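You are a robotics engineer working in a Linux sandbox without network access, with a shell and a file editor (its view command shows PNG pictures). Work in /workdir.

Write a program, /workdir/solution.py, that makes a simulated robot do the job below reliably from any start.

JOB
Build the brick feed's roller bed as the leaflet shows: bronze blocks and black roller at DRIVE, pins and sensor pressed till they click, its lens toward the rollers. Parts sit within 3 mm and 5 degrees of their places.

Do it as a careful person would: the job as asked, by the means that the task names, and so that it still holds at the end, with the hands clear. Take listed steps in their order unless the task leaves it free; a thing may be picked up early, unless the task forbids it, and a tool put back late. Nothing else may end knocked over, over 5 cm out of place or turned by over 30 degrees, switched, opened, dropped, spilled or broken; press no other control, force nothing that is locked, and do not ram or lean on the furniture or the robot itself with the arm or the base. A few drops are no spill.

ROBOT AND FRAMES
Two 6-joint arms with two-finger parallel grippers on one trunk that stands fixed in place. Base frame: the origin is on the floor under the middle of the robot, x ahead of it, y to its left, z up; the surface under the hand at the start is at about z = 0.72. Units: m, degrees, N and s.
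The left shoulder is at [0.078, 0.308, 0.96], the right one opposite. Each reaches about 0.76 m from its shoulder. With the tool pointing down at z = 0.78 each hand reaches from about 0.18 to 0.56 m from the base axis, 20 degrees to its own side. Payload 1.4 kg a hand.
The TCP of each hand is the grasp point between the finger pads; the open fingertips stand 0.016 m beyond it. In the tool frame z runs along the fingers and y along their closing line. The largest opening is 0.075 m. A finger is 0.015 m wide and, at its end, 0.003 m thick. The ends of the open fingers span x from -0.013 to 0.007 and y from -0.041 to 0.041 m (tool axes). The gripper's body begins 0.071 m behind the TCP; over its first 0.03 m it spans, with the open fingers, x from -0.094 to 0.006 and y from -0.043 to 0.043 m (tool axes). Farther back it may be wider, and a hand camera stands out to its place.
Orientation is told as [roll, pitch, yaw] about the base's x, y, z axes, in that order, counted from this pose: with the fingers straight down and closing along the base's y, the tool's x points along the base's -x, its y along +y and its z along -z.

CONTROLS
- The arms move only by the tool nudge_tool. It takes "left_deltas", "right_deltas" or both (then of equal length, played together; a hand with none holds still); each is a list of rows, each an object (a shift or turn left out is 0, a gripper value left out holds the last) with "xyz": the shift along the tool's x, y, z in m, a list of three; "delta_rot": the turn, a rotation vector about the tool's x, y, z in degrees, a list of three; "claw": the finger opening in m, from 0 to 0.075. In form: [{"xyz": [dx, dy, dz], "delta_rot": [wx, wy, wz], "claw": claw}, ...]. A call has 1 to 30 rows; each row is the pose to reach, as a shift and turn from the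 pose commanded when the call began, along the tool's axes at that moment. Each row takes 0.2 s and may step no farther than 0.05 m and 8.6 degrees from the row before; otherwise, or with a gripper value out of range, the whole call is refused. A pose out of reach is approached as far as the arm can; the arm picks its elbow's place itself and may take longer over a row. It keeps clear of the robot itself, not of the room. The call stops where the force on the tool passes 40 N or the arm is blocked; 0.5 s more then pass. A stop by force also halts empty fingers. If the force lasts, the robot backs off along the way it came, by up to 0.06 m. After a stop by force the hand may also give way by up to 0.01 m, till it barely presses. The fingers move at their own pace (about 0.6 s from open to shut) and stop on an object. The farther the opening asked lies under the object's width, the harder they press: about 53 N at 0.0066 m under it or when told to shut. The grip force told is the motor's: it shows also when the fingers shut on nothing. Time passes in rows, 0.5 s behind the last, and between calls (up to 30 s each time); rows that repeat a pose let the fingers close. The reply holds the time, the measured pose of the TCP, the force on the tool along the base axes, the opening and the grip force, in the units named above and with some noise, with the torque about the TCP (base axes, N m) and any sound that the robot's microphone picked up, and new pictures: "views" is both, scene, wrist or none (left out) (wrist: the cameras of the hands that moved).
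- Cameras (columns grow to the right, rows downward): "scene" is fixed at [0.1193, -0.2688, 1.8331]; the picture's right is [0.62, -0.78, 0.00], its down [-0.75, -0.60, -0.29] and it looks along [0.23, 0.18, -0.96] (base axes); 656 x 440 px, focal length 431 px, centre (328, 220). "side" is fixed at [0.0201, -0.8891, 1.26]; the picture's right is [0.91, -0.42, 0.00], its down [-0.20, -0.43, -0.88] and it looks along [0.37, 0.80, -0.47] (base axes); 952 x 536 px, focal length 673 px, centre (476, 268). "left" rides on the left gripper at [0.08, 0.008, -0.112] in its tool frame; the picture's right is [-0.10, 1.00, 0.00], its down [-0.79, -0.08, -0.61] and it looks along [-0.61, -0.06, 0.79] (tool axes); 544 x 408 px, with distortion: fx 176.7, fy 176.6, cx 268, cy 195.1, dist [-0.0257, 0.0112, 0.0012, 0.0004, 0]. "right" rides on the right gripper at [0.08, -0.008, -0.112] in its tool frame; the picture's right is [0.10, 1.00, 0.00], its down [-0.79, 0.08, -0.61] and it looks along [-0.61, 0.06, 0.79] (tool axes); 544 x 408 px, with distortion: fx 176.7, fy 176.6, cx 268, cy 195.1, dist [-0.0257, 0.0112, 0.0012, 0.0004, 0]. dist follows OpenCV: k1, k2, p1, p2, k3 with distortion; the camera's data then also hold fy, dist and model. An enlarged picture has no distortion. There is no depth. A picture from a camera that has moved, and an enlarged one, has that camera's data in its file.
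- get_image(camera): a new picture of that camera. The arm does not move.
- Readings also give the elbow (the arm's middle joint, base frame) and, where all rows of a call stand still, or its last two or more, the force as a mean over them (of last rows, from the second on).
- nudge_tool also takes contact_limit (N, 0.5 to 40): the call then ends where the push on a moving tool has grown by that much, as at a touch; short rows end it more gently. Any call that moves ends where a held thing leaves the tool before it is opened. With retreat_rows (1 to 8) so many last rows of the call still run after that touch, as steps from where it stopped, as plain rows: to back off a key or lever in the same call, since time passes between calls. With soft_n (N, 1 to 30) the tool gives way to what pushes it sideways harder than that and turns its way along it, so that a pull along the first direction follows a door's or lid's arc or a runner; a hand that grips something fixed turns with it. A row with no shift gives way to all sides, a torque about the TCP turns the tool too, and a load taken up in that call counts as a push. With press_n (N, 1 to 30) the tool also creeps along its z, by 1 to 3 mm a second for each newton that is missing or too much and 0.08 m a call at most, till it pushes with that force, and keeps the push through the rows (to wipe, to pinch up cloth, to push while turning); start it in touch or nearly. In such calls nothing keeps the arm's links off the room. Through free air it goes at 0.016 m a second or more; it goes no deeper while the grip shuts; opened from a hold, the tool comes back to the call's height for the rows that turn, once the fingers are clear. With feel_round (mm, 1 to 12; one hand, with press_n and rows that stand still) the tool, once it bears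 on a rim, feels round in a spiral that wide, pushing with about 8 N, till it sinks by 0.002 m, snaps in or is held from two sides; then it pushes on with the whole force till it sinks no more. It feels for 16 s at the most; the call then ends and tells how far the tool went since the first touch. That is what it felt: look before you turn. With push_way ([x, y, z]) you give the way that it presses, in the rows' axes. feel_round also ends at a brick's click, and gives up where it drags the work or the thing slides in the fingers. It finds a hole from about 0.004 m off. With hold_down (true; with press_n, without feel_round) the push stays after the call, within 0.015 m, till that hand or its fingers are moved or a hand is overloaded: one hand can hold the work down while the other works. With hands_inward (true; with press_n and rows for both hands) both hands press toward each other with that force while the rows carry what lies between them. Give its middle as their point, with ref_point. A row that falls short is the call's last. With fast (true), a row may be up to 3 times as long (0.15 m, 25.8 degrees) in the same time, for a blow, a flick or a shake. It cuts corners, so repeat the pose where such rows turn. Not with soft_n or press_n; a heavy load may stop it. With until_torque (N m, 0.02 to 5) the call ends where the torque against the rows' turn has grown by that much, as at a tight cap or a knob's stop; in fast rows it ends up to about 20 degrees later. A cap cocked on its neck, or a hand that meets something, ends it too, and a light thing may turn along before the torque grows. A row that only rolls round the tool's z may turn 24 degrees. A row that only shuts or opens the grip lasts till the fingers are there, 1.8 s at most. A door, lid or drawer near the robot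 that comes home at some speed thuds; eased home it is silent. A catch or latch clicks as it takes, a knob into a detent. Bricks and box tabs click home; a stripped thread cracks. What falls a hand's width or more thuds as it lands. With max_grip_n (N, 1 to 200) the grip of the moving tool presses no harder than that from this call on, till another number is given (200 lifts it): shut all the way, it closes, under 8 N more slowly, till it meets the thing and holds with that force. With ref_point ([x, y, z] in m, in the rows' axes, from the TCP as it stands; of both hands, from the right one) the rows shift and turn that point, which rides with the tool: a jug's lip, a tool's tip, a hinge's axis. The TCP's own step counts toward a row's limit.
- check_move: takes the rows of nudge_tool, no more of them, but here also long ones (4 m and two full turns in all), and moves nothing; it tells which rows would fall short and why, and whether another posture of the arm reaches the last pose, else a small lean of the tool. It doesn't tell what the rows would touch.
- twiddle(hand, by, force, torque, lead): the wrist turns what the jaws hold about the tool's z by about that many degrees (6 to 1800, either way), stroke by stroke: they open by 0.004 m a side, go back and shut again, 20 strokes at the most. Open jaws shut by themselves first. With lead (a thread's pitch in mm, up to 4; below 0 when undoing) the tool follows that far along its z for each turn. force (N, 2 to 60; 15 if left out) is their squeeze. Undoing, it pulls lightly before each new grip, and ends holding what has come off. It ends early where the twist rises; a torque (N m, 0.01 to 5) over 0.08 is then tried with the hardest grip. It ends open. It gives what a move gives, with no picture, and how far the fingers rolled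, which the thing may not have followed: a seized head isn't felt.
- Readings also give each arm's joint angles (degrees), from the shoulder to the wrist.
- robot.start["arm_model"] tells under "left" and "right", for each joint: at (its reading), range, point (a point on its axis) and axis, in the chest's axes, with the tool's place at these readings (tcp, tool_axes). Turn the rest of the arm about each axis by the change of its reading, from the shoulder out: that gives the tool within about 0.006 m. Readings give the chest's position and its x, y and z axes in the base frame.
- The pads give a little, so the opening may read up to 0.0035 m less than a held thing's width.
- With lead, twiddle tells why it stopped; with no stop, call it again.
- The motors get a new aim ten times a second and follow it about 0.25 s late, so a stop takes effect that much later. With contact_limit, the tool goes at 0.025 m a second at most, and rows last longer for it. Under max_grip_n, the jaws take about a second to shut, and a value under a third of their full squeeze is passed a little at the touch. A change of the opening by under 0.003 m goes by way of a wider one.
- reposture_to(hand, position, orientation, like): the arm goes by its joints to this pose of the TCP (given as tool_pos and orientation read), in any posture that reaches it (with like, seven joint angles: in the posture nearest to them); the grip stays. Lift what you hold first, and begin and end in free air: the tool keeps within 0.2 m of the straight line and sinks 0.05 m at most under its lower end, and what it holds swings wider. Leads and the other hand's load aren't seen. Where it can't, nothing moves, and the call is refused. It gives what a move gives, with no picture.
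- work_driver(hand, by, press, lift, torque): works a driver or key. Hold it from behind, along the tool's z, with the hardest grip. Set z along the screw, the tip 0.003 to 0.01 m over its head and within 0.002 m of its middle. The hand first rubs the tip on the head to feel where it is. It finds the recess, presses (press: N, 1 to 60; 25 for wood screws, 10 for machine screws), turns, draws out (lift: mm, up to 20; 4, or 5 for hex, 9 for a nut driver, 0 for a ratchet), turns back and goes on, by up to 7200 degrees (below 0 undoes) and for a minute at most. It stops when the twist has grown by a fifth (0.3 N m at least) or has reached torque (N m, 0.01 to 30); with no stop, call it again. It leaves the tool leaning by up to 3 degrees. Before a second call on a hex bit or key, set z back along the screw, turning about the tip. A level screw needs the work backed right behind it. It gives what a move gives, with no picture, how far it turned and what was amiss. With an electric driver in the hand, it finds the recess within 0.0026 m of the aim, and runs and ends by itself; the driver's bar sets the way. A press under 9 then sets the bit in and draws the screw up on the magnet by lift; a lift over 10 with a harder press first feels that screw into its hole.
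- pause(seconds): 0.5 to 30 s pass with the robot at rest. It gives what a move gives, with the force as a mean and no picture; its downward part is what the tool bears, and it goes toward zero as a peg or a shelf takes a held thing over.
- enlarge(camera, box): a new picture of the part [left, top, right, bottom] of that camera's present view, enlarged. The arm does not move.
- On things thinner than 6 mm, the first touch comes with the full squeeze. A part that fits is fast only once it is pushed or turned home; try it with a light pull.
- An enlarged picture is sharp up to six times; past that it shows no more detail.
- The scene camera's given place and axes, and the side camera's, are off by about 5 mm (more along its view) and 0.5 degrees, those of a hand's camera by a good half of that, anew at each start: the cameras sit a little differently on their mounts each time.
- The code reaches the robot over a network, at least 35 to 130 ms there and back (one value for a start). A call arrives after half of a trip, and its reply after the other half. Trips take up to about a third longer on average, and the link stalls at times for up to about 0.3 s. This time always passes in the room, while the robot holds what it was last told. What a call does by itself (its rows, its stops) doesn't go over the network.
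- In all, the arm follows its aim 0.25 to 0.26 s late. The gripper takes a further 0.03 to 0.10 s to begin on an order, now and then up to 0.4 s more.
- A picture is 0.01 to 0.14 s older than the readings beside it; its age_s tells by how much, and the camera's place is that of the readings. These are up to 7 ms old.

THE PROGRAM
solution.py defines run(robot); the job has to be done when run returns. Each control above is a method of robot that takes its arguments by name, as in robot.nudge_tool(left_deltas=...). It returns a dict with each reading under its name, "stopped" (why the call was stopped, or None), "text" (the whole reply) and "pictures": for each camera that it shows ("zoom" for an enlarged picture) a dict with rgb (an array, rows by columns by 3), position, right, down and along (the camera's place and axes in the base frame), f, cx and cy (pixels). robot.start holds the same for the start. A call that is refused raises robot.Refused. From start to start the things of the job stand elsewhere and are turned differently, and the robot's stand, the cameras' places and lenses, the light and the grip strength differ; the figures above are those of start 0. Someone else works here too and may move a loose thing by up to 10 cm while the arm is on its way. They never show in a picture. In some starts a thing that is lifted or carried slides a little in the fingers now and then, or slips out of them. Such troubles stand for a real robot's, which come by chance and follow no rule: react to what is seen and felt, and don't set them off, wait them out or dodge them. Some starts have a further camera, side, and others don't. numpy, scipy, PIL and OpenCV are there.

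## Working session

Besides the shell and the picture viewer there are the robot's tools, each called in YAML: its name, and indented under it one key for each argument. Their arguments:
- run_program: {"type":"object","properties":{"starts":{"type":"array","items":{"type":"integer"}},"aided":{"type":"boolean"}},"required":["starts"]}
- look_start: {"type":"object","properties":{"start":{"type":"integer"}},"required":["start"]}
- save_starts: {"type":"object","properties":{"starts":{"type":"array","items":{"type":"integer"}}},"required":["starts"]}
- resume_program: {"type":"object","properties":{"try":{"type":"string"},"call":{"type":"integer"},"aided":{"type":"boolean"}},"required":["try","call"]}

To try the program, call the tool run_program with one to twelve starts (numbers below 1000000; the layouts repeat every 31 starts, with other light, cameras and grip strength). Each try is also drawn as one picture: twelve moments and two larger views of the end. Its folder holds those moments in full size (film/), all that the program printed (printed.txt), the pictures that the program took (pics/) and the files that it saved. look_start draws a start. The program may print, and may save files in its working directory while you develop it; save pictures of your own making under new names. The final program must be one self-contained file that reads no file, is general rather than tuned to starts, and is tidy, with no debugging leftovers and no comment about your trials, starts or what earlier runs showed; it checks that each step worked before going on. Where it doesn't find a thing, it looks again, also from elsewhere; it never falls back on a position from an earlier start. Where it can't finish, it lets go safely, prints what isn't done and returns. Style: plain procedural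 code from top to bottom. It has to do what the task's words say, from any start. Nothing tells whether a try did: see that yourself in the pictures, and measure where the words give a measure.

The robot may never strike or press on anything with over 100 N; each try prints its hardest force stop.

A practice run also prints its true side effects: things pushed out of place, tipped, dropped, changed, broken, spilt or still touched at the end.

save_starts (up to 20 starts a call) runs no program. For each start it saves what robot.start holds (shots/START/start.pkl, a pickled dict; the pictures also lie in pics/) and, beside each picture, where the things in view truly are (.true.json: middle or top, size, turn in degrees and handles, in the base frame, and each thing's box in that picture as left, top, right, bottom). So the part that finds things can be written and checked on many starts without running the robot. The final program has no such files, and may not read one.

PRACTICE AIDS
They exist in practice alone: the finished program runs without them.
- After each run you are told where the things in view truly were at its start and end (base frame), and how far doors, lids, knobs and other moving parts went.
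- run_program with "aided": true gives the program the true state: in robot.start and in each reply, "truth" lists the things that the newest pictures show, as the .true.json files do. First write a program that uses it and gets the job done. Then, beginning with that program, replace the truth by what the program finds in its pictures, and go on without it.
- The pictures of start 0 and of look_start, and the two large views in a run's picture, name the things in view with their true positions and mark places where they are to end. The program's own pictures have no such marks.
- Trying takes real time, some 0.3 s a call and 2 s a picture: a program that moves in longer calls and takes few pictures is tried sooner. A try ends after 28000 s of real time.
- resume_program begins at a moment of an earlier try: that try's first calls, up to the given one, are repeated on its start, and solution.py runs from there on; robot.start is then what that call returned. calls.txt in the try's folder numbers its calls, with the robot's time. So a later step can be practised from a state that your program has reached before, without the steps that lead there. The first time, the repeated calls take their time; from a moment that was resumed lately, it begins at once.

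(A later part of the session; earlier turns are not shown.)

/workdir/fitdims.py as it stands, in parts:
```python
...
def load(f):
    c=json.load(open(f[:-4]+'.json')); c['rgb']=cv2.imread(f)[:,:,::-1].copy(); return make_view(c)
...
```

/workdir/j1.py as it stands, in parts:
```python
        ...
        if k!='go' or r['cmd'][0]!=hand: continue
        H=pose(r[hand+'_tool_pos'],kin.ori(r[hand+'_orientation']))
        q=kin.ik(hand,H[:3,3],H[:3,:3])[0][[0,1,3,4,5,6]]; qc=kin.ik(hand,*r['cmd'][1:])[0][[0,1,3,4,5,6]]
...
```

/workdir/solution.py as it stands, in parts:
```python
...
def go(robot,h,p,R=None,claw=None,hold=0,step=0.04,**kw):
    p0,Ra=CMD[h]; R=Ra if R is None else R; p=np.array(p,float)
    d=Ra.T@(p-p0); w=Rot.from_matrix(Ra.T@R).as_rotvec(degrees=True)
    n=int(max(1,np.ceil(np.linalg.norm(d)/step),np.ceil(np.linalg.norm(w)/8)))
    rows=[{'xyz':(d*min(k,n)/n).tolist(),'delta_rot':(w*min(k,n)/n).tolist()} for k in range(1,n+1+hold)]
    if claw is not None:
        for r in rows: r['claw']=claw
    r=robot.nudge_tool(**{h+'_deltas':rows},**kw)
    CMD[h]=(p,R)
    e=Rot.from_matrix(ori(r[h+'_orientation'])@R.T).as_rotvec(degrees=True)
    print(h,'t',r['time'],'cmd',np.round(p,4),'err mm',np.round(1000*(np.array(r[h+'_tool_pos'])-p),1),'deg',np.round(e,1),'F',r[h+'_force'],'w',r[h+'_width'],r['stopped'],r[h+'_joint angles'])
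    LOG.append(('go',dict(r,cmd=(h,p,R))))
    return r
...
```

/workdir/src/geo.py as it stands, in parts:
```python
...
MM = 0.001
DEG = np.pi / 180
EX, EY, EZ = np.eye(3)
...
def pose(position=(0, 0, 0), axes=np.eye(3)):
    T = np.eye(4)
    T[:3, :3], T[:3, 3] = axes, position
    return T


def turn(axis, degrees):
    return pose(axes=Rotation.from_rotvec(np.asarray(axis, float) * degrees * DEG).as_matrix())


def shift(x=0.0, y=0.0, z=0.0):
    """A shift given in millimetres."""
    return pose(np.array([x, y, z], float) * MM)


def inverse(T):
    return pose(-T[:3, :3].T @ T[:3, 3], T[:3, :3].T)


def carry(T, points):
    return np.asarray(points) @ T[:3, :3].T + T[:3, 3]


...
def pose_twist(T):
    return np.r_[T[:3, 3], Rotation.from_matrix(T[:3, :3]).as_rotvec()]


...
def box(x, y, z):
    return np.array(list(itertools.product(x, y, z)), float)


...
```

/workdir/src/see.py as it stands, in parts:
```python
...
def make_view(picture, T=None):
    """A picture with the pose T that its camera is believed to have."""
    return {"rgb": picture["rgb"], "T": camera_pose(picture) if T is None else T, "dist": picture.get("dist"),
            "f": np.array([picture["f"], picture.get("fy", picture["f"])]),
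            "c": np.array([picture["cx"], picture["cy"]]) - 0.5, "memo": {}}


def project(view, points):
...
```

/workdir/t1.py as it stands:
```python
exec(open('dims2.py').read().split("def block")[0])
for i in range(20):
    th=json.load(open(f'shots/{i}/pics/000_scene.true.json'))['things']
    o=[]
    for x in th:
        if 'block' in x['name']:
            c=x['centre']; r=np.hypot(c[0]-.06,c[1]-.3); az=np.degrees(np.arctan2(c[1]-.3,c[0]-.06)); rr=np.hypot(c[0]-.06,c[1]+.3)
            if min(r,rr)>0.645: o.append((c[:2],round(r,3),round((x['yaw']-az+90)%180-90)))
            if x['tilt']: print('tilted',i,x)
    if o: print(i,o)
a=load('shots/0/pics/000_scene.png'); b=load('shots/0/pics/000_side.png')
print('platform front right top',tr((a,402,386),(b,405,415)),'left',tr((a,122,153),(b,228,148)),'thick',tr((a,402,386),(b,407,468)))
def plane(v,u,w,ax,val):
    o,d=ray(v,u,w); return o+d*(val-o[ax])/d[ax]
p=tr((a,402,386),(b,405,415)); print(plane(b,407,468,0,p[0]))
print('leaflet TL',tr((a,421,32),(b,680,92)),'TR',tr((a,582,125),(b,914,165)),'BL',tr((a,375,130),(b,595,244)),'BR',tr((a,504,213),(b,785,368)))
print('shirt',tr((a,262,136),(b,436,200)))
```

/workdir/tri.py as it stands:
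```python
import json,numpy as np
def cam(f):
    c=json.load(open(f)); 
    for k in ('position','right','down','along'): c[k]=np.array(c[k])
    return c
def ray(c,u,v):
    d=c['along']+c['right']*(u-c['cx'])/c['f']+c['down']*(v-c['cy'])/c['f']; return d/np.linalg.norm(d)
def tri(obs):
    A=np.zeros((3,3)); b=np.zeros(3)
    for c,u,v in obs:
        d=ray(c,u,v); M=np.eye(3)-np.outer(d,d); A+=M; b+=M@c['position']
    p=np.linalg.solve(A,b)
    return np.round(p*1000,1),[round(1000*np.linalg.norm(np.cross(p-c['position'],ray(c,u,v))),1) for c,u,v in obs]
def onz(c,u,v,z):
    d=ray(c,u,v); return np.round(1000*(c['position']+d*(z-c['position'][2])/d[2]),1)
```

View /workdir/pics/a.png

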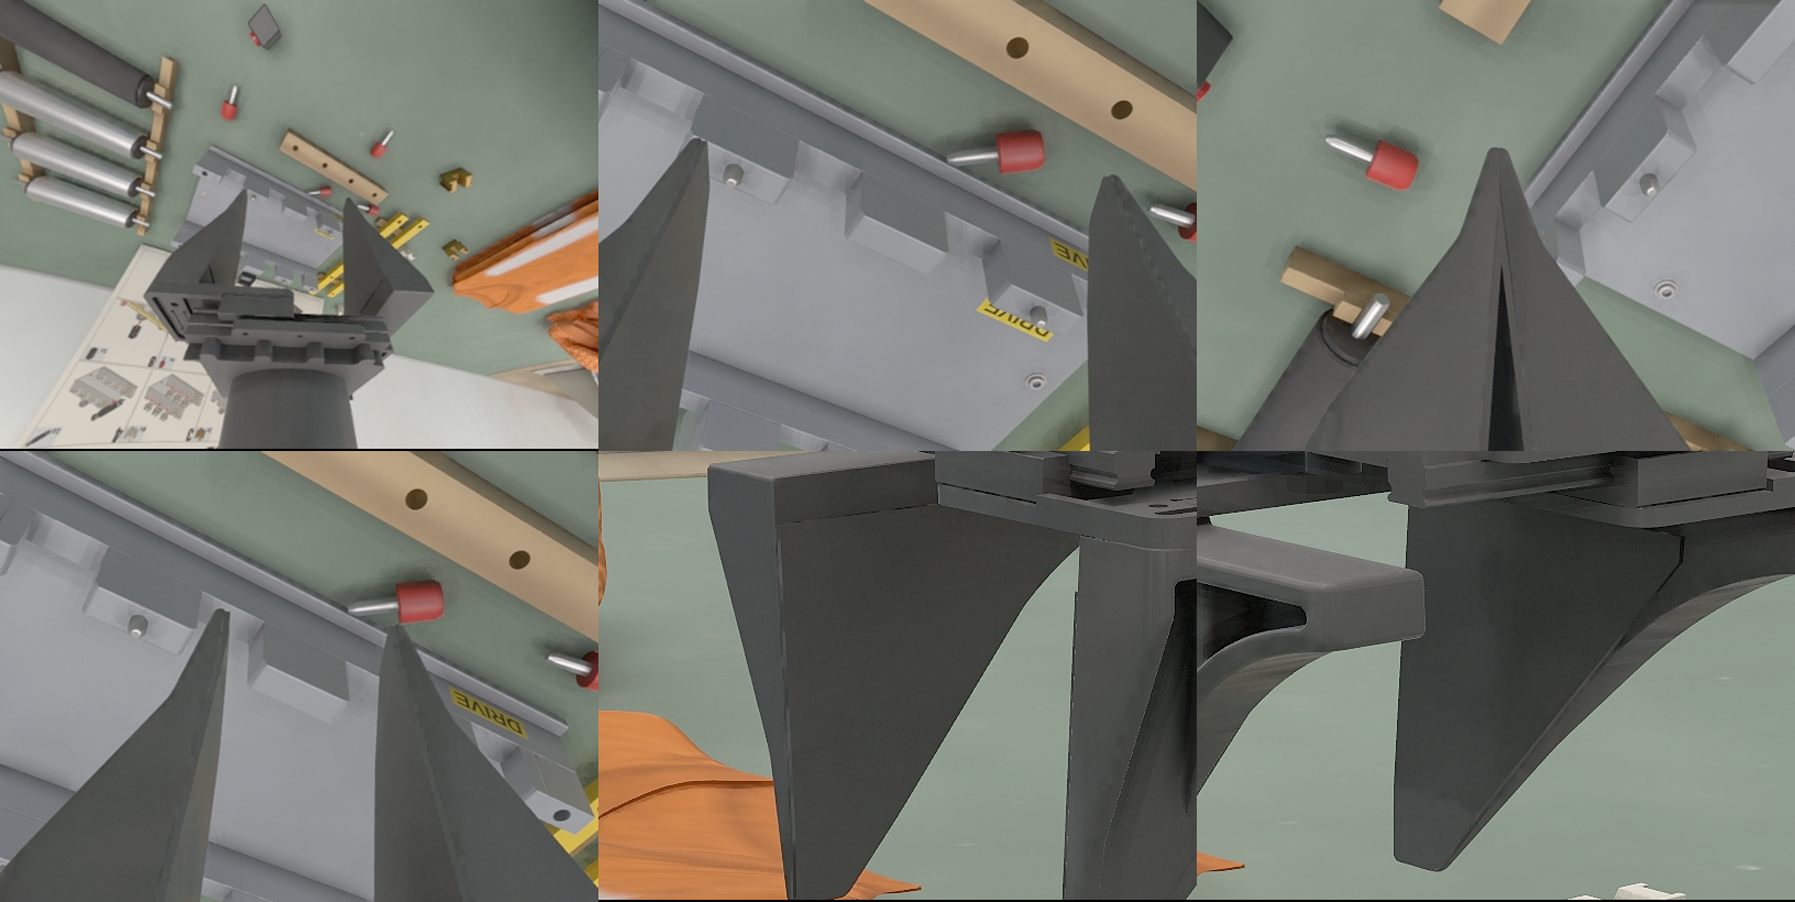

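```bash
mkdir -p /workdir/old && cd /workdir && mv t1.py tri.py fing.py j1.py old/ && cat > src/arm.py <<'E'


# ------------------------------------------------------------------ the arms' geometry (joint angles in degrees)

SIDE = {"left": 1, "right": -1}
DOWN = np.diag([-1.0, 1.0, -1.0])
LOWEST = np.array([-100, -60, 14, -86, 8, -114])
HIGHEST = np.array([100, 110, 165, 86, 172, 114])
UPPER_ARM, FOREARM = 0.264, np.hypot(0.245, 0.06)


def chain(hand, q):
    """The tool's pose, the Jacobian per degree and the weight's torque on each joint."""
    s = SIDE[hand]
    points = np.c_[[0.06, 0.08, 0.08, 0.325, 0.325, 0.325], np.full(6, 0.3 * s), [0.92, 0.96, 1.224, 1.284, 1.21, 1.17]]
    axes = np.array([-s * EZ, EY, EY, EY, s * EX, s * EZ])
    T = np.eye(4)
    for k, angle in enumerate(q - np.array([0, 0, 90, 90, 90, 0])):
        step = pose(points[k]) @ turn(axes[k], angle) @ pose(-points[k])
        points[k], axes[k], T = carry(T, points[k]), T[:3, :3] @ axes[k], T @ step
    T = T @ pose((0.281, 0.3 * s, 1.0437), DOWN)
    masses = [(1, points[1:3].mean(0), 1.2), (2, points[2:4].mean(0), 1.0), (3, points[4], 0.45), (5, carry(T, (-0.04, 0, -0.1)), 0.9)]
    weight = [sum(np.cross(c - points[j], -9.8 * m * EZ) @ axes[j] for k, c, m in masses if k >= j) for j in range(6)]
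    return T, np.vstack([np.cross(axes, T[:3, 3] - points).T, axes.T]) * DEG, np.array(weight)


def joints_for(hand, T):
    """The joint angles for one or many tool poses, and how much longer the arm could stretch."""
    s = SIDE[hand]
    x, z = T[..., :3, 0], T[..., :3, 2]
    w = T[..., :3, 3] - 0.1663 * z - 0.044 * x - (0.06, 0.3 * s, 0.96)
    swing = np.arctan2(w[..., 1], w[..., 0])
    out = np.stack([np.cos(swing), np.sin(swing), 0 * swing], -1)
    aside = np.arcsin(np.clip(np.cross(out, z)[..., 2], -1, 1))
    pitch = np.arctan2((z * out).sum(-1), z[..., 2]) % (2 * np.pi)
    r, h = (w * out).sum(-1) - 0.02 - 0.074 * np.sin(pitch), w[..., 2] - 0.074 * np.cos(pitch)
    span = np.hypot(r, h)
    bend = np.arccos(np.clip((span ** 2 - UPPER_ARM ** 2 - FOREARM ** 2) / (2 * UPPER_ARM * FOREARM), -1, 1))
    shoulder = np.arctan2(r, h) - np.arctan2(FOREARM * np.sin(bend), UPPER_ARM + FOREARM * np.cos(bend))
    elbow = bend + np.arctan2(0.06, 0.245)
    x0 = np.cos(pitch)[..., None] * out - np.sin(pitch)[..., None] * EZ
    roll = np.arctan2((x * np.cross(z, x0)).sum(-1), (x * x0).sum(-1))
    q = np.stack([-s * swing, shoulder, elbow, pitch - shoulder - elbow, np.pi / 2 + s * aside, -s * roll], -1)
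    return q / DEG, UPPER_ARM + FOREARM - span


def read_pose(reading, hand):
    return pose(reading[hand + "_tool_pos"], Rotation.from_euler("xyz", reading[hand + "_orientation"], degrees=True).as_matrix() @ DOWN)


def read_joints(reading, hand):
    """The joint readings, with their rounding evened out by the finer reading of the tool's place."""
    q = np.delete(reading[hand + "_joint angles"], 2)
    T, J, _ = chain(hand, q)
    J = J[:3] / MM
    return q + J.T @ np.linalg.solve(J @ J.T + 4 * np.eye(3), (reading[hand + "_tool_pos"] - T[:3, 3]) / MM)
E
cat > x1.py <<'E'
import pickle,time
LOG=[]; AIM={}
def send(robot,hand,path,claw=None,**kw):
    back=inverse(chain(hand,AIM[hand])[0]); rows=[]
    for q in path:
        t=pose_twist(back@chain(hand,q)[0]); rows.append({'xyz':t[:3].tolist(),'delta_rot':(t[3:]/DEG).tolist()})
        if claw is not None: rows[-1]['claw']=claw
    r=robot.nudge_tool(**{hand+'_deltas':rows},**kw); AIM[hand]=np.array(path[-1],float)
    return r
def move(robot,hand,q,claw=None,**kw):
    q0=AIM[hand]; d=pose_twist(inverse(chain(hand,q0)[0])@chain(hand,q)[0])
    n=int(max(np.abs(q-q0).max()/4,np.linalg.norm(d[:3])/0.03,np.linalg.norm(d[3:])/DEG/5))+1
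    path=[q0+(q-q0)*(k+1)/n for k in range(n)]+[q]
    for k in range(0,len(path),20): r=send(robot,hand,path[k:k+20],claw,**(kw if k+20>=len(path) else {}))
    return r
def tool(p,yaw=0,lean=0): return pose(p)@turn(EZ,yaw)@turn(EY,-lean)@pose(axes=DOWN)
def zoom(robot,name,pic,p,k):
    v=make_view(pic); u,w=project(v,np.array(p)); H,W=pic['rgb'].shape[:2]; a,b=W/k/2,H/k/2
    u=np.clip(u,a,W-a); w=np.clip(w,b,H-b)
    return robot.enlarge(camera=name,box=[int(u-a),int(w-b),int(u+a),int(w+b)])
def run(robot):
    np.set_printoptions(suppress=True,linewidth=200,precision=2)
    out=open('out.txt','w'); say=lambda *a:print(*a,file=out,flush=True)
    for h in SIDE: AIM[h]=read_joints(robot.start,h)
    PARK=np.array([-55.,15,95,70,90,0])
    for h in SIDE: move(robot,h,PARK)
    h='right'
    def err(r,q):
        e=read_joints(r,h)-q; return np.r_[e,99,chain(h,q)[1][:3]@e/MM]
    RUN=np.array([1,2.5,2,1.5,1,1]); D=np.array([.15,.75,.45,.35,.22,.28])
    for p,yaw,lean in (((0.47,-0.15,0.86),0,10),((0.6,-0.1,0.86),0,40),((0.35,-0.2,0.84),60,-10)):
        T=tool(p,yaw,lean); q=joints_for(h,T)[0]; J=chain(h,q)[1]; down=np.linalg.solve(J,[0,0,-MM,0,0,0]); s=np.where(down>0,1,-1)
        say('pose',p,q,'down',down)
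        move(robot,h,q-s*RUN); c=q+s*D
        for k in range(5):
            r=send(robot,h,[c-s*RUN]*2+[c-s*RUN/2,c,c]); e=err(r,q); say('run',e); c=c-e[:6]
        c=q+s*D
        for k in range(4):
            r=send(robot,h,[c-s*RUN]*2+[c-s*RUN*a for a in (.6,.4,.25,.15,.07,0,0)]); e=err(r,q); say('slow',e); c=c-e[:6]
        for k in range(1,6):
            q2=joints_for(h,shift(z=-3*k)@T)[0]; r=send(robot,h,[c+q2-q]); say('descend',err(r,q2))
        c=q.copy()
        for k in range(4):
            r=send(robot,h,[c+(-1)**(i//2)*s*D*(2.6-0.3*(i//2)) for i in range(16)]+[c]); e=err(r,q); say('dither2',e); c=c-e[:6]
        c=q.copy()
        for k in range(4):
            r=send(robot,h,[c+(-1)**i*s*D*(4-0.25*i) for i in range(16)]+[c]); e=err(r,q); say('dither1',e); c=c-e[:6]
        for k in range(1,6):
            q2=joints_for(h,shift(z=-3*k)@T)[0]; c2=c+q2-q; r=send(robot,h,[c2+(-1)**i*s*D*(3-0.3*i) for i in range(8)]+[c2]); say('descend d',err(r,q2))
    say(robot.check_move(right_deltas=[{'xyz':[0,0,0]}]))
    say(robot.check_move(right_deltas=[{'xyz':[0,0,0.9]}]))
    T=tool((0.27,-0.3,0.765),0,0); q=joints_for(h,T)[0]; move(robot,h,joints_for(h,shift(z=100)@T)[0],claw=0.004); move(robot,h,q)
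    for k in range(1,16):
        q2=joints_for(h,shift(z=-5*k)@T)[0]; r=send(robot,h,[q2,q2]); say('press',k*5,r[h+'_tool_pos'],r[h+'_orientation'],r[h+'_force'],r['stopped'],q2-read_joints(r,h))
        if r['stopped']: break
    r=move(robot,h,q); say('back',err(r,q))
    r=robot.nudge_tool(right_deltas=[{'xyz':[0,0,0.01*k]} for k in range(1,7)],contact_limit=6); say(r['text'])
    r=robot.nudge_tool(right_deltas=[{'xyz':[0,0,-0.01*k]} for k in range(1,6)]); say(r[h+'_tool_pos'],r[h+'_orientation'])
    T=tool((0.27,-0.3,0.85),0,0); q=joints_for(h,T)[0]
    r=robot.reposture_to(hand=h,position=[0.27,-0.3,0.85],orientation=[0,0,0]); say(r['text']); AIM[h]=q
    for k in range(2):
        r=send(robot,h,[q+(-1)**(i//2)*D*(2.6-0.3*(i//2)) for i in range(16)]+[q]); say('dither2',err(r,q))
E
cat src/geo.py src/see.py src/arm.py x1.py > solution.py; python3 - <<'E'
exec(open('/workdir/solution.py').read())
import sys; sys.path.insert(0,'/workdir')
s=pickle.load(open('/workdir/shots/0/start.pkl','rb'))
for h in SIDE:
    q=read_joints(s,h); print(q,chain(h,q)[0][:3,3],s[h+'_tool_pos'],joints_for(h,chain(h,q)[0]), s['arm_model'][h]['range'])
    print(chain(h,np.array([-55.,15,95,70,90,0]))[0][:3,3])
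E
```

```text
[-24.16560156   5.6957657   97.08840568  76.89358396  90.6787744
 -23.79530179] [0.2886814  0.42422433 0.98669521] [0.2887, 0.4242, 0.9867] (array([-24.16560156,   5.6957657 ,  97.08840568,  76.89358396,
        90.6787744 , -23.79530179]), np.float64(0.13049943410145043)) [[-148.0, 173.0], [-88.0, 118.0], [0.0, 0.0], [2.0, 175.0], [-88.0, 88.0], [2.0, 178.0], [-118.0, 118.0]]
[0.22924757 0.54171058 0.94729104]
[10.64173453  5.77067514 95.6259176  78.25223457 89.537972   10.68828353] [ 0.3106349  -0.24323846  0.99257806] [0.3106, -0.2433, 0.9926] (array([10.64173453,  5.77067514, 95.6259176 , 78.25223457, 89.537972  ,
       10.68828353]), np.float64(0.12615427786236721)) [[-148.0, 173.0], [-88.0, 118.0], [0.0, 0.0], [2.0, 175.0], [-88.0, 88.0], [2.0, 178.0], [-118.0, 118.0]]
[ 0.22924757 -0.54171058  0.94729104]
```

run_program:
  starts: [3,17]

```text
start 3: the program crashed; ended at 48 s after 22 calls; force stops 0; side effects: none; picture: runs/006_start3/film.png
truly, at the start (base frame, m): bronze bearing block middle [0.249, 0.157, 0.733], turned -130.0 degrees; bronze bearing block middle [0.309, 0.127, 0.733], turned 2.0 degrees; nylon bearing block middle [0.433, 0.256, 0.733], turned 109.0 degrees; nylon bearing block middle [0.434, 0.207, 0.733], turned -84.0 degrees; nylon bearing block middle [0.682, 0.32, 0.733], turned -23.0 degrees; nylon bearing block middle [0.556, 0.24, 0.733], turned -79.0 degrees; nylon bearing block middle [0.632, 0.301, 0.733], turned 69.0 degrees; nylon bearing block middle [0.629, 0.21, 0.733], turned 53.0 degrees; drive roller middle [0.41, -0.331, 0.74], turned 180.0 degrees; steel roller middle [0.477, -0.325, 0.74], turned 180.0 degrees; steel roller middle [0.543, -0.325, 0.74], turned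 180.0 degrees; steel roller middle [0.61, -0.325, 0.74], turned 180.0 degrees; keeper bar middle [0.492, 0.158, 0.733], turned -1.0 degrees; keeper bar middle [0.499, 0.105, 0.733], turned 3.0 degrees; lock pin middle [0.383, 0.068, 0.728], turned 45.0 degrees; lock pin middle [0.28, -0.043, 0.728], turned 87.0 degrees
truly, at the end (base frame, m): bronze bearing block middle [0.249, 0.157, 0.733], turned -130.0 degrees; bronze bearing block middle [0.309, 0.127, 0.733], turned 2.0 degrees; nylon bearing block middle [0.433, 0.256, 0.733], turned 109.0 degrees; nylon bearing block middle [0.434, 0.207, 0.733], turned -84.0 degrees; nylon bearing block middle [0.682, 0.32, 0.733], turned -23.0 degrees; nylon bearing block middle [0.556, 0.24, 0.733], turned -79.0 degrees; nylon bearing block middle [0.632, 0.301, 0.733], turned 69.0 degrees; nylon bearing block middle [0.629, 0.21, 0.733], turned 53.0 degrees; drive roller middle [0.41, -0.331, 0.74], turned 180.0 degrees; steel roller middle [0.477, -0.325, 0.74], turned 180.0 degrees; steel roller middle [0.543, -0.325, 0.74], turned 180.0 degrees; steel roller middle [0.61, -0.325, 0.74], turned 180.0 degrees; keeper bar middle [0.492, 0.158, 0.733], turned -1.0 degrees; keeper bar middle [0.499, 0.105, 0.733], turned 3.0 degrees; lock pin middle [0.383, 0.068, 0.728], turned 45.0 degrees; lock pin middle [0.28, -0.043, 0.728], turned 87.0 degrees
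Traceback (most recent call last):
  File "solution.py", line 411, in run
    r=send(robot,h,[c+(-1)**i*s*D*(4-0.25*i) for i in range(16)]+[c]); e=err(r,q); say('dither1',e); c=c-e[:6]
  File "solution.py", line 372, in send
    r=robot.nudge_tool(**{hand+'_deltas':rows},**kw); AIM[hand]=np.array(path[-1],float)
Refused: row 2 steps farther than a row can; nothing moved

start 17: the program crashed; ended at 51 s after 23 calls; force stops 0; side effects: none; picture: runs/006_start17/film.png
truly, at the start (base frame, m): bronze bearing block middle [0.394, 0.222, 0.733], turned 0.0 degrees; bronze bearing block middle [0.303, 0.078, 0.733], turned 145.0 degrees; nylon bearing block middle [0.454, 0.143, 0.733], turned -20.0 degrees; nylon bearing block middle [0.595, 0.203, 0.733], turned -173.0 degrees; nylon bearing block middle [0.643, 0.239, 0.733], turned 96.0 degrees; nylon bearing block middle [0.53, 0.159, 0.733], turned 122.0 degrees; nylon bearing block middle [0.581, 0.273, 0.733], turned -155.0 degrees; nylon bearing block middle [0.692, 0.182, 0.733], turned -81.0 degrees; drive roller middle [0.41, -0.381, 0.74], turned 180.0 degrees; steel roller middle [0.477, -0.375, 0.74], turned 180.0 degrees; steel roller middle [0.543, -0.375, 0.74], turned 180.0 degrees; steel roller middle [0.61, -0.375, 0.74], turned 180.0 degrees; keeper bar middle [0.51, 0.105, 0.733], turned 0.0 degrees; keeper bar middle [0.521, 0.062, 0.733], turned -1.0 degrees; lock pin middle [0.41, 0.006, 0.728], turned -169.0 degrees; lock pin middle [0.424, -0.081, 0.728], turned -142.0 degrees
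truly, at the end (base frame, m): bronze bearing block middle [0.394, 0.222, 0.733], turned 0.0 degrees; bronze bearing block middle [0.303, 0.078, 0.733], turned 145.0 degrees; nylon bearing block middle [0.454, 0.143, 0.733], turned -20.0 degrees; nylon bearing block middle [0.595, 0.203, 0.733], turned -173.0 degrees; nylon bearing block middle [0.643, 0.239, 0.733], turned 96.0 degrees; nylon bearing block middle [0.53, 0.159, 0.733], turned 122.0 degrees; nylon bearing block middle [0.581, 0.273, 0.733], turned -155.0 degrees; nylon bearing block middle [0.692, 0.182, 0.733], turned -81.0 degrees; drive roller middle [0.41, -0.381, 0.74], turned 180.0 degrees; steel roller middle [0.477, -0.375, 0.74], turned 180.0 degrees; steel roller middle [0.543, -0.375, 0.74], turned 180.0 degrees; steel roller middle [0.61, -0.375, 0.74], turned 180.0 degrees; keeper bar middle [0.51, 0.105, 0.733], turned 0.0 degrees; keeper bar middle [0.521, 0.062, 0.733], turned -1.0 degrees; lock pin middle [0.41, 0.006, 0.728], turned -169.0 degrees; lock pin middle [0.424, -0.081, 0.728], turned -142.0 degrees
Traceback (most recent call last):
  File "solution.py", line 411, in run
    r=send(robot,h,[c+(-1)**i*s*D*(4-0.25*i) for i in range(16)]+[c]); e=err(r,q); say('dither1',e); c=c-e[:6]
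  File "solution.py", line 372, in send
    r=robot.nudge_tool(**{hand+'_deltas':rows},**kw); AIM[hand]=np.array(path[-1],float)
Refused: row 2 steps farther than a row can; nothing moved
```

```bash
cd /workdir && cat runs/006_start3/out.txt runs/006_start17/out.txt
```

```text
pose (0.47, -0.15, 0.86) [19.46 40.67 75.87 54.02 93.32 19.19] down [-0.    0.05  0.14 -0.19 -0.   -0.  ]
run [ 0.07  0.22  0.06 -0.08 -0.03 -0.09 99.   -0.56  0.4  -1.82]
run [ 0.11 -0.19 -0.17 -0.01  0.09  0.11 99.    1.01  1.02  2.09]
run [ 0.    0.02 -0.05 -0.08 -0.1  -0.09 99.    0.42  0.43  0.09]
run [-0.12  0.17  0.34 -0.02 -0.03 -0.08 99.   -1.59 -1.52 -2.69]
run [ 0.1  -0.21  0.11 -0.11  0.1   0.11 99.    0.1   0.62  1.08]
slow [ 0.07  0.16  0.33 -0.33 -0.23 -0.08 99.   -1.    0.88 -2.58]
slow [-0.05 -0.04  0.16 -0.1  -0.02 -0.09 99.   -0.19 -0.5  -0.39]
slow [ 0.06 -0.04  0.02 -0.14  0.17  0.12 99.    0.58  0.28  0.22]
slow [-0.16 -0.11 -0.2   0.38 -0.02  0.11 99.    0.01 -1.1   1.68]
descend [ 0.01  0.06 -0.04 -0.18  0.09 -0.09 99.    0.86  0.   -0.29]
descend [ 0.04  0.09 -0.15 -0.01  0.08 -0.09 99.    0.64  0.21 -0.01]
descend [ 0.02  0.02 -0.21 -0.    0.09 -0.09 99.    1.07  0.2   0.71]
descend [ 0.02  0.14 -0.05  0.02  0.09 -0.09 99.   -0.08 -0.18 -0.8 ]
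descend [-0.02  0.04 -0.23 -0.02  0.07 -0.09 99.    1.32 -0.01  0.7 ]
dither2 [ 0.04  0.24 -0.17  0.08  0.08 -0.09 99.    0.1   0.   -0.99]
dither2 [-0.11 -0.3   0.12 -0.01 -0.04  0.02 99.    0.22 -0.72  1.68]
dither2 [ 0.04  0.24  0.27 -0.08 -0.12  0.01 99.   -1.66  0.12 -2.91]
dither2 [ 0.05  0.06 -0.41 -0.07  0.08  0.02 99.    2.16  0.97  1.32]
pose (0.47, -0.15, 0.86) [19.46 40.67 75.87 54.02 93.32 19.19] down [-0.    0.05  0.14 -0.19 -0.   -0.  ]
run [ 0.04  0.02  0.56 -0.48 -0.02  0.01 99.   -0.96  0.02 -2.52]
run [ 0.03  0.07 -0.27  0.12 -0.12  0.11 99.    0.53  0.91  0.66]
run [ 0.1  -0.16  0.15 -0.09  0.1  -0.09 99.   -0.29  0.33  0.5 ]
run [-0.03 -0.01 -0.59  0.29  0.07 -0.09 99.    1.92  0.19  2.57]
run [ 0.03  0.03 -0.07  0.18 -0.11  0.21 99.   -0.6   0.51  0.1 ]
slow [ 0.12  0.11  0.23 -0.21  0.09  0.21 99.   -0.69  0.61 -1.81]
slow [-0.23  0.07  0.26 -0.21 -0.33 -0.29 99.   -0.28 -1.12 -1.58]
slow [ 0.16  0.02 -0.19  0.07  0.07  0.11 99.    0.29  1.28  0.7 ]
slow [ 0.04  0.27 -0.27  0.33  0.28  0.21 99.   -0.26 -0.49 -0.84]
descend [-0.15  0.14 -0.68  0.39 -0.32 -0.29 99.    1.63  0.11  1.88]
descend [-0.09  0.03 -0.81  0.61 -0.31 -0.29 99.    1.48  0.51  3.23]
descend [-0.15  0.06 -0.66  0.52 -0.32 -0.29 99.    1.21  0.    2.42]
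descend [-0.14 -0.08 -0.4   0.48 -0.33 -0.29 99.    0.3  -0.22  2.3 ]
descend [-0.05 -0.04 -0.46  0.44 -0.32 -0.29 99.    0.49  0.59  2.31]
dither2 [ 0.14  0.09 -0.41  0.41  0.08  0.01 99.   -0.07  0.91  1.13]
dither2 [-0.11  0.39 -0.4  -0.12 -0.2  -0.09 99.    1.89  0.33 -1.12]
dither2 [ 0.09 -0.16  0.74 -0.2   0.16  0.22 99.   -2.67 -0.52 -2.  ]
dither2 [ 0.12 -0.18 -0.25  0.22  0.09  0.11 99.    0.43  0.92  2.39]
```

```bash
cd /workdir && python3 - <<'E'
s=open('x1.py').read()
a=s.index("    for p,yaw,lean in"); b=s.index("    say(robot.check_move")
s=s[:a]+'''    for p,yaw,lean in (((0.47,-0.15,0.86),0,10),((0.6,-0.1,0.86),0,40)):
        T=tool(p,yaw,lean); q=joints_for(h,T)[0]; J=chain(h,q)[1]; down=np.linalg.solve(J,[0,0,-MM,0,0,0]); s=np.where(down>0,1,-1)
        say('pose',p,q,'down',down)
        move(robot,h,q-s*RUN); c=q+s*D
        for k in range(5):
            r=send(robot,h,[c-s*RUN]*2+[c-s*RUN/2,c,c]); e=err(r,q); say('same',e)
        for k in range(14):
            c=c+s*0.06; r=send(robot,h,[c]); say('creep',err(r,q))
'''+s[b:]
open('x1.py','w').write(s)
E
cat src/geo.py src/see.py src/arm.py x1.py > solution.py
```

```text
(no output)
```

run_program:
  starts: [3]

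```text
start 3: the program ran to its end; ended at 83 s after 65 calls; force stops 1, the hardest at 41 N; side effects: none; picture: runs/007_start3/film.png
truly, at the start (base frame, m): bronze bearing block middle [0.249, 0.157, 0.733], turned -130.0 degrees; bronze bearing block middle [0.309, 0.127, 0.733], turned 2.0 degrees; nylon bearing block middle [0.433, 0.256, 0.733], turned 109.0 degrees; nylon bearing block middle [0.434, 0.207, 0.733], turned -84.0 degrees; nylon bearing block middle [0.682, 0.32, 0.733], turned -23.0 degrees; nylon bearing block middle [0.556, 0.24, 0.733], turned -79.0 degrees; nylon bearing block middle [0.632, 0.301, 0.733], turned 69.0 degrees; nylon bearing block middle [0.629, 0.21, 0.733], turned 53.0 degrees; drive roller middle [0.41, -0.331, 0.74], turned 180.0 degrees; steel roller middle [0.477, -0.325, 0.74], turned 180.0 degrees; steel roller middle [0.543, -0.325, 0.74], turned 180.0 degrees; steel roller middle [0.61, -0.325, 0.74], turned 180.0 degrees; keeper bar middle [0.492, 0.158, 0.733], turned -1.0 degrees; keeper bar middle [0.499, 0.105, 0.733], turned 3.0 degrees; lock pin middle [0.383, 0.068, 0.728], turned 45.0 degrees; lock pin middle [0.28, -0.043, 0.728], turned 87.0 degrees
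truly, at the end (base frame, m): bronze bearing block middle [0.249, 0.157, 0.733], turned -130.0 degrees; bronze bearing block middle [0.309, 0.127, 0.733], turned 2.0 degrees; nylon bearing block middle [0.433, 0.256, 0.733], turned 109.0 degrees; nylon bearing block middle [0.434, 0.207, 0.733], turned -84.0 degrees; nylon bearing block middle [0.682, 0.32, 0.733], turned -23.0 degrees; nylon bearing block middle [0.556, 0.24, 0.733], turned -79.0 degrees; nylon bearing block middle [0.632, 0.301, 0.733], turned 69.0 degrees; nylon bearing block middle [0.629, 0.21, 0.733], turned 53.0 degrees; drive roller middle [0.41, -0.331, 0.74], turned 180.0 degrees; steel roller middle [0.477, -0.325, 0.74], turned 180.0 degrees; steel roller middle [0.543, -0.325, 0.74], turned 180.0 degrees; steel roller middle [0.61, -0.325, 0.74], turned 180.0 degrees; keeper bar middle [0.492, 0.158, 0.733], turned -1.0 degrees; keeper bar middle [0.499, 0.105, 0.733], turned 3.0 degrees; lock pin middle [0.383, 0.068, 0.728], turned 45.0 degrees; lock pin middle [0.28, -0.043, 0.728], turned 87.0 degrees
```

```bash
cd /workdir && cat runs/007_start3/out.txt
```

```text
pose (0.47, -0.15, 0.86) [19.46 40.67 75.87 54.02 93.32 19.19] down [-0.    0.05  0.14 -0.19 -0.   -0.  ]
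same [ 0.1   0.01  0.23 -0.3  -0.    0.21 99.   -0.19  0.92 -1.02]
same [ 0.08 -0.08 -0.27  0.09  0.07  0.01 99.    0.92  0.78  1.69]
same [ 0.13  0.11 -0.36  0.11  0.08  0.11 99.    0.92  1.21  0.78]
same [ 0.13  0.03  0.13 -0.31  0.08  0.21 99.    0.3   1.1  -0.8 ]
same [ 0.1  -0.16 -0.05 -0.19 -0.   -0.19 99.    1.02  1.02  1.39]
creep [ 0.12  0.17 -0.05 -0.22 -0.01 -0.19 99.    0.5   1.01 -1.07]
creep [ 0.1   0.13  0.22 -0.22 -0.   -0.19 99.   -0.7   0.42 -1.9 ]
creep [-0.01  0.17  0.54 -0.43  0.   -0.29 99.   -1.2  -0.77 -3.58]
creep [-0.14  0.56  0.52 -0.24 -0.33 -0.29 99.   -2.47 -1.21 -6.3 ]
creep [-0.25  0.73  0.53 -0.21 -0.32 -0.39 99.   -2.62 -2.29 -7.54]
creep [-0.3   0.74  0.56 -0.29 -0.3  -0.39 99.   -2.31 -2.57 -7.74]
creep [-0.3   0.74  0.56 -0.29 -0.3  -0.39 99.   -2.31 -2.57 -7.74]
creep [-0.3   0.73  0.66 -0.59 -0.3  -0.39 99.   -1.6  -2.36 -8.13]
creep [-0.52  0.72  0.84 -0.7  -0.53 -0.49 99.   -1.67 -3.5  -8.75]
creep [-0.52  0.75  0.84 -0.72 -0.53 -0.48 99.   -1.68 -3.51 -9.03]
creep [ -0.5    0.74   1.24  -1.11  -0.54  -0.48  99.    -2.12  -3.5  -10.65]
creep [ -0.68   0.73   1.25  -1.09  -0.51  -0.59  99.    -1.71  -4.96 -10.66]
creep [ -0.75   0.77   1.64  -1.53  -0.52  -0.69  99.    -1.76  -5.57 -12.54]
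creep [ -0.77   1.09   1.55  -1.13  -0.81  -0.99  99.    -3.7   -5.77 -14.49]
pose (0.6, -0.1, 0.86) [ 23.19  48.52  69.13  24.7  104.66  18.17] down [-0.    0.06  0.12 -0.18 -0.   -0.  ]
same [ 0.1   0.25  0.17 -0.29  0.24  0.03 99.   -0.28  0.21 -2.81]
same [ 0.09  0.2   0.1  -0.48  0.14 -0.17 99.    0.72  0.71 -1.5 ]
same [-0.07 -0.06 -0.28  0.17 -0.37 -0.07 99.    0.68  0.68  1.89]
same [ 0.11  0.11 -0.66  0.36 -0.17  0.13 99.    0.96  2.18  2.22]
same [-0.09  0.06  0.48 -0.48 -0.26  0.03 99.   -0.47 -0.29 -2.72]
creep [-0.13  0.08  0.44 -0.43 -0.25  0.03 99.   -0.33 -0.79 -2.79]
creep [-0.16  0.13  0.5  -0.49 -0.28  0.03 99.   -0.38 -1.01 -3.48]
creep [-0.17  0.15  0.48 -0.48 -0.27  0.03 99.   -0.35 -1.19 -3.62]
creep [-0.28  0.16  0.98 -0.78 -0.46 -0.27 99.   -1.32 -2.38 -6.33]
creep [-0.32  0.15  0.98 -0.78 -0.45 -0.37 99.   -1.12 -2.87 -6.23]
creep [-0.4   0.22  0.98 -0.81 -0.46 -0.37 99.   -0.86 -3.59 -6.8 ]
creep [-0.4   0.48  0.98 -0.79 -0.46 -0.37 99.   -1.38 -3.87 -9.43]
creep [-0.42  0.51  1.   -0.89 -0.46 -0.37 99.   -1.09 -3.96 -9.62]
creep [-0.5   0.53  0.99 -0.9  -0.46 -0.47 99.   -0.79 -4.68 -9.71]
creep [ -0.58   0.62   1.06  -1.12  -0.47  -0.47  99.    -0.19  -5.28 -10.6 ]
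creep [ -0.59   0.7    1.2   -1.18  -0.66  -0.77  99.    -0.81  -5.35 -12.14]
creep [ -0.65   0.68   1.51  -1.46  -0.67  -0.87  99.    -1.03  -6.15 -13.46]
creep [ -0.66   0.68   1.56  -1.51  -0.67  -0.87  99.    -1.07  -6.26 -13.66]
creep [ -0.72   0.75   1.54  -1.42  -0.65  -0.87  99.    -1.16  -7.03 -14.38]
{'stopped': None, 'text': 'every row is in reach', 'every row is in reach': '', 'pictures': {}}
{'stopped': None, 'text': 'right hand would fall short: row 1 (row 1: the arm is stretched; short by 0.771 m and 0.0 degrees; no clear posture reaches the last pose from here)', 'right hand would fall short': 'row 1 (row 1: the arm is stretched; short by 0.771 m and 0.0 degrees; no clear posture reaches the last pose from here)', 'pictures': {}}
press 5 [0.2722, -0.3012, 0.7615] [-0.2, -0.6, 0.0] [0.2, 0.3, 0.6] None [ 0.12  0.52 -0.07  0.22 -0.22  0.1 ]
press 10 [0.2721, -0.301, 0.7563] [-0.2, -0.5, 0.0] [0.5, -1.0, 1.0] None [ 0.1   0.43 -0.01  0.16 -0.2   0.1 ]
press 15 [0.2718, -0.3008, 0.7515] [-0.2, -0.5, 0.1] [-0.4, -0.1, 1.1] None [ 0.07  0.46 -0.03  0.09 -0.18  0.09]
press 20 [0.2725, -0.3011, 0.7464] [-0.2, -0.6, 0.0] [-0.8, 0.0, 0.1] None [ 0.1   0.47 -0.    0.18 -0.2   0.2 ]
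press 25 [0.2727, -0.3009, 0.7415] [-0.2, -0.6, 0.1] [-0.5, -0.6, 1.0] None [ 0.08  0.43  0.09  0.08 -0.19  0.1 ]
press 30 [0.2713, -0.3013, 0.7364] [-0.2, -0.4, 0.0] [0.1, 1.1, -0.1] None [ 0.13  0.46 -0.1   0.08 -0.22  0.21]
press 35 [0.2717, -0.3008, 0.7346] [-0.2, -0.5, 0.1] [-0.8, -0.5, 7.3] None [ 0.06  1.25 -0.03 -0.72 -0.17  0.19]
press 40 [0.2717, -0.3008, 0.7341] [-0.2, -0.4, 0.1] [-1.2, -0.3, 11.8] None [ 0.06  2.27  0.1  -1.97 -0.17  0.19]
press 45 [0.2716, -0.3011, 0.7336] [-0.2, -0.2, 0.1] [-1.4, -0.6, 20.1] None [ 0.1   3.21  0.31 -3.33 -0.2   0.2 ]
press 50 [0.2717, -0.3012, 0.7332] [-0.2, 0.2, 0.1] [0.5, 0.2, 24.5] None [ 0.11  4.06  0.7  -4.95 -0.21  0.2 ]
press 55 [0.2719, -0.3009, 0.7329] [-0.2, 0.7, 0.1] [0.7, 0.4, 30.9] None [ 0.07  4.87  1.22 -6.77 -0.18  0.19]
press 60 [0.2697, -0.3011, 0.7304] [-0.2, 1.5, 0.1] [-1.2, -0.2, 34.7] None [ 0.1   5.19  1.48 -8.22 -0.2   0.2 ]
press 65 [0.2643, -0.3013, 0.7349] [-0.2, 3.0, 0.0] [0.2, 0.4, 5.7] stopped in row 2 (right hand): the force on the tool passed its limit at 41 N (the readings are from after the stop); the commanded pose is now the measured one [  0.18   7.05   1.62 -11.71  -0.18   0.2 ]
back [ 0.07 -3.72 -3.43  9.34  0.22 -0.11 99.    0.05 -0.47 25.72]
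time: 73.1
left_tool_pos: [0.2293, 0.5413, 0.9485]
left_orientation: [0.1, -0.1, 54.9]
left_force: [-0.5, -0.7, 0.3]
left_ft_torque: [-0.03, -0.01, -0.05]
left_width: 0.0748
left_grip_force: 0.2
left_joint angles: [-54.9, 14.8, 0.0, 95.0, 70.1, 90.1, 0.0]
left_elbow: [0.1118, 0.371, 1.2161]
right_tool_pos: [0.2727, -0.3011, 0.7365]
right_orientation: [-0.2, 1.1, 0.1]
right_force: [0.4, 0.1, 0.4]
right_ft_torque: [0.03, -0.01, 0.0]
right_width: 0.004
right_grip_force: 0.0
right_joint angles: [-0.1, 26.6, 0.0, 138.0, 16.5, 90.2, -0.1]
right_elbow: [0.1977, -0.3015, 1.1956]
right joints allow a turn about the tool's z of: [120.0, -120.0]
chest position: [0.0001, -0.0001, 0.96]
chest axes: [[1.0, 0.0, 0.0], [0.0, 1.0, 0.0], [0.0, 0.0, 1.0]]
stops so far: 1, the hardest at 41 N
[0.2679, -0.3009, 0.7822] [-0.2, 2.2, 0.0]
time: 75.5
left_tool_pos: [0.2293, 0.5413, 0.9485]
left_orientation: [0.1, -0.1, 54.9]
left_force: [0.5, -0.3, 0.0]
left_ft_torque: [-0.02, 0.03, 0.02]
left_width: 0.0748
left_grip_force: 0.1
left_joint angles: [-54.9, 14.8, 0.0, 95.0, 70.1, 90.1, 0.0]
left_elbow: [0.1118, 0.371, 1.2161]
right_tool_pos: [0.2674, -0.3003, 0.8473]
right_orientation: [-0.1, 1.0, 0.0]
right_force: [-0.3, -0.5, -1.0]
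right_ft_torque: [-0.02, -0.09, -0.04]
right_width: 0.004
right_grip_force: 0.0
right_joint angles: [-0.1, 5.1, 0.0, 131.4, 44.5, 90.1, 0.0]
right_elbow: [0.1046, -0.2999, 1.223]
chest position: [0.0001, -0.0001, 0.96]
chest axes: [[1.0, 0.0, 0.0], [0.0, 1.0, 0.0], [0.0, 0.0, 1.0]]
stops so far: 1, the hardest at 41 N
dither2 [-0.05  0.11  0.08 -0.02 -0.06  0.19 99.   -0.69  0.15 -0.63]
dither2 [-0.1   0.24 -0.08 -0.02 -0.1  -0.4  99.    0.11 -0.4  -0.59]
```

```bash
cd /workdir && python3 - <<'E'
s=open('x1.py').read()
a=s.index("def run(robot)")
s=s[:a]+'''
def keep(p): return {k:v for k,v in p.items()}
def sharp_view(robot,camera,wide,corners,zoom):
    view=make_view(wide); h,w=wide['rgb'].shape[:2]
    hull=cv2.convexHull(project(view,corners).astype(np.float32))
    low,high=np.maximum(hull.min((0,1)),0),np.minimum(hull.max((0,1)),(w,h))
    size=np.array([w,h])/zoom; count=np.ceil((high-low)/(size-3)).astype(int); tiles=[]
    for i,j in np.ndindex(*count):
        a=np.clip(low+(size-3)*(i,j),0,(w,h)-size); b=a+size
        if cv2.intersectConvexConvex(hull,np.float32([a,(b[0],a[1]),b,(a[0],b[1])]))[0]>20:
            tiles.append(robot.enlarge(camera=camera,box=[int(v) for v in (*a,*b)])['pictures']['zoom'])
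    return tiles
def run(robot):
    for h in SIDE: AIM[h]=read_joints(robot.start,h)
    PARK=np.array([-55.,15,95,70,90,0]); D={'truth':robot.start.get('truth')}
    for h in SIDE: move(robot,h,PARK)
    D['wide']=robot.get_image(camera='scene')['pictures']['scene']
    D['tiles']=sharp_view(robot,'scene',D['wide'],box((0.15,0.85),(-0.65,0.5),(0.72,)),4)
    D['fingers']=[]
    for h in SIDE:
        q=joints_for(h,tool((0.36,0.3*SIDE[h],0.93),0,10))[0]
        for claw,k in ((0.075,3.5),(0.025,6)):
            r=move(robot,h,q,claw=claw); r=send(robot,h,[q]*3,views='wrist'); H=read_pose(r,h)
            z=zoom(robot,h,r['pictures'][h],H[:3,3],k)
            D['fingers'].append((h,H,z[h+'_width'],r['pictures'][h],z['pictures']['zoom']))
    pickle.dump(D,open('data.pkl','wb'))
'''
open('x2.py','w').write(s)
E
cat src/geo.py src/see.py src/arm.py x2.py > solution.py
```

```text
(no output)
```

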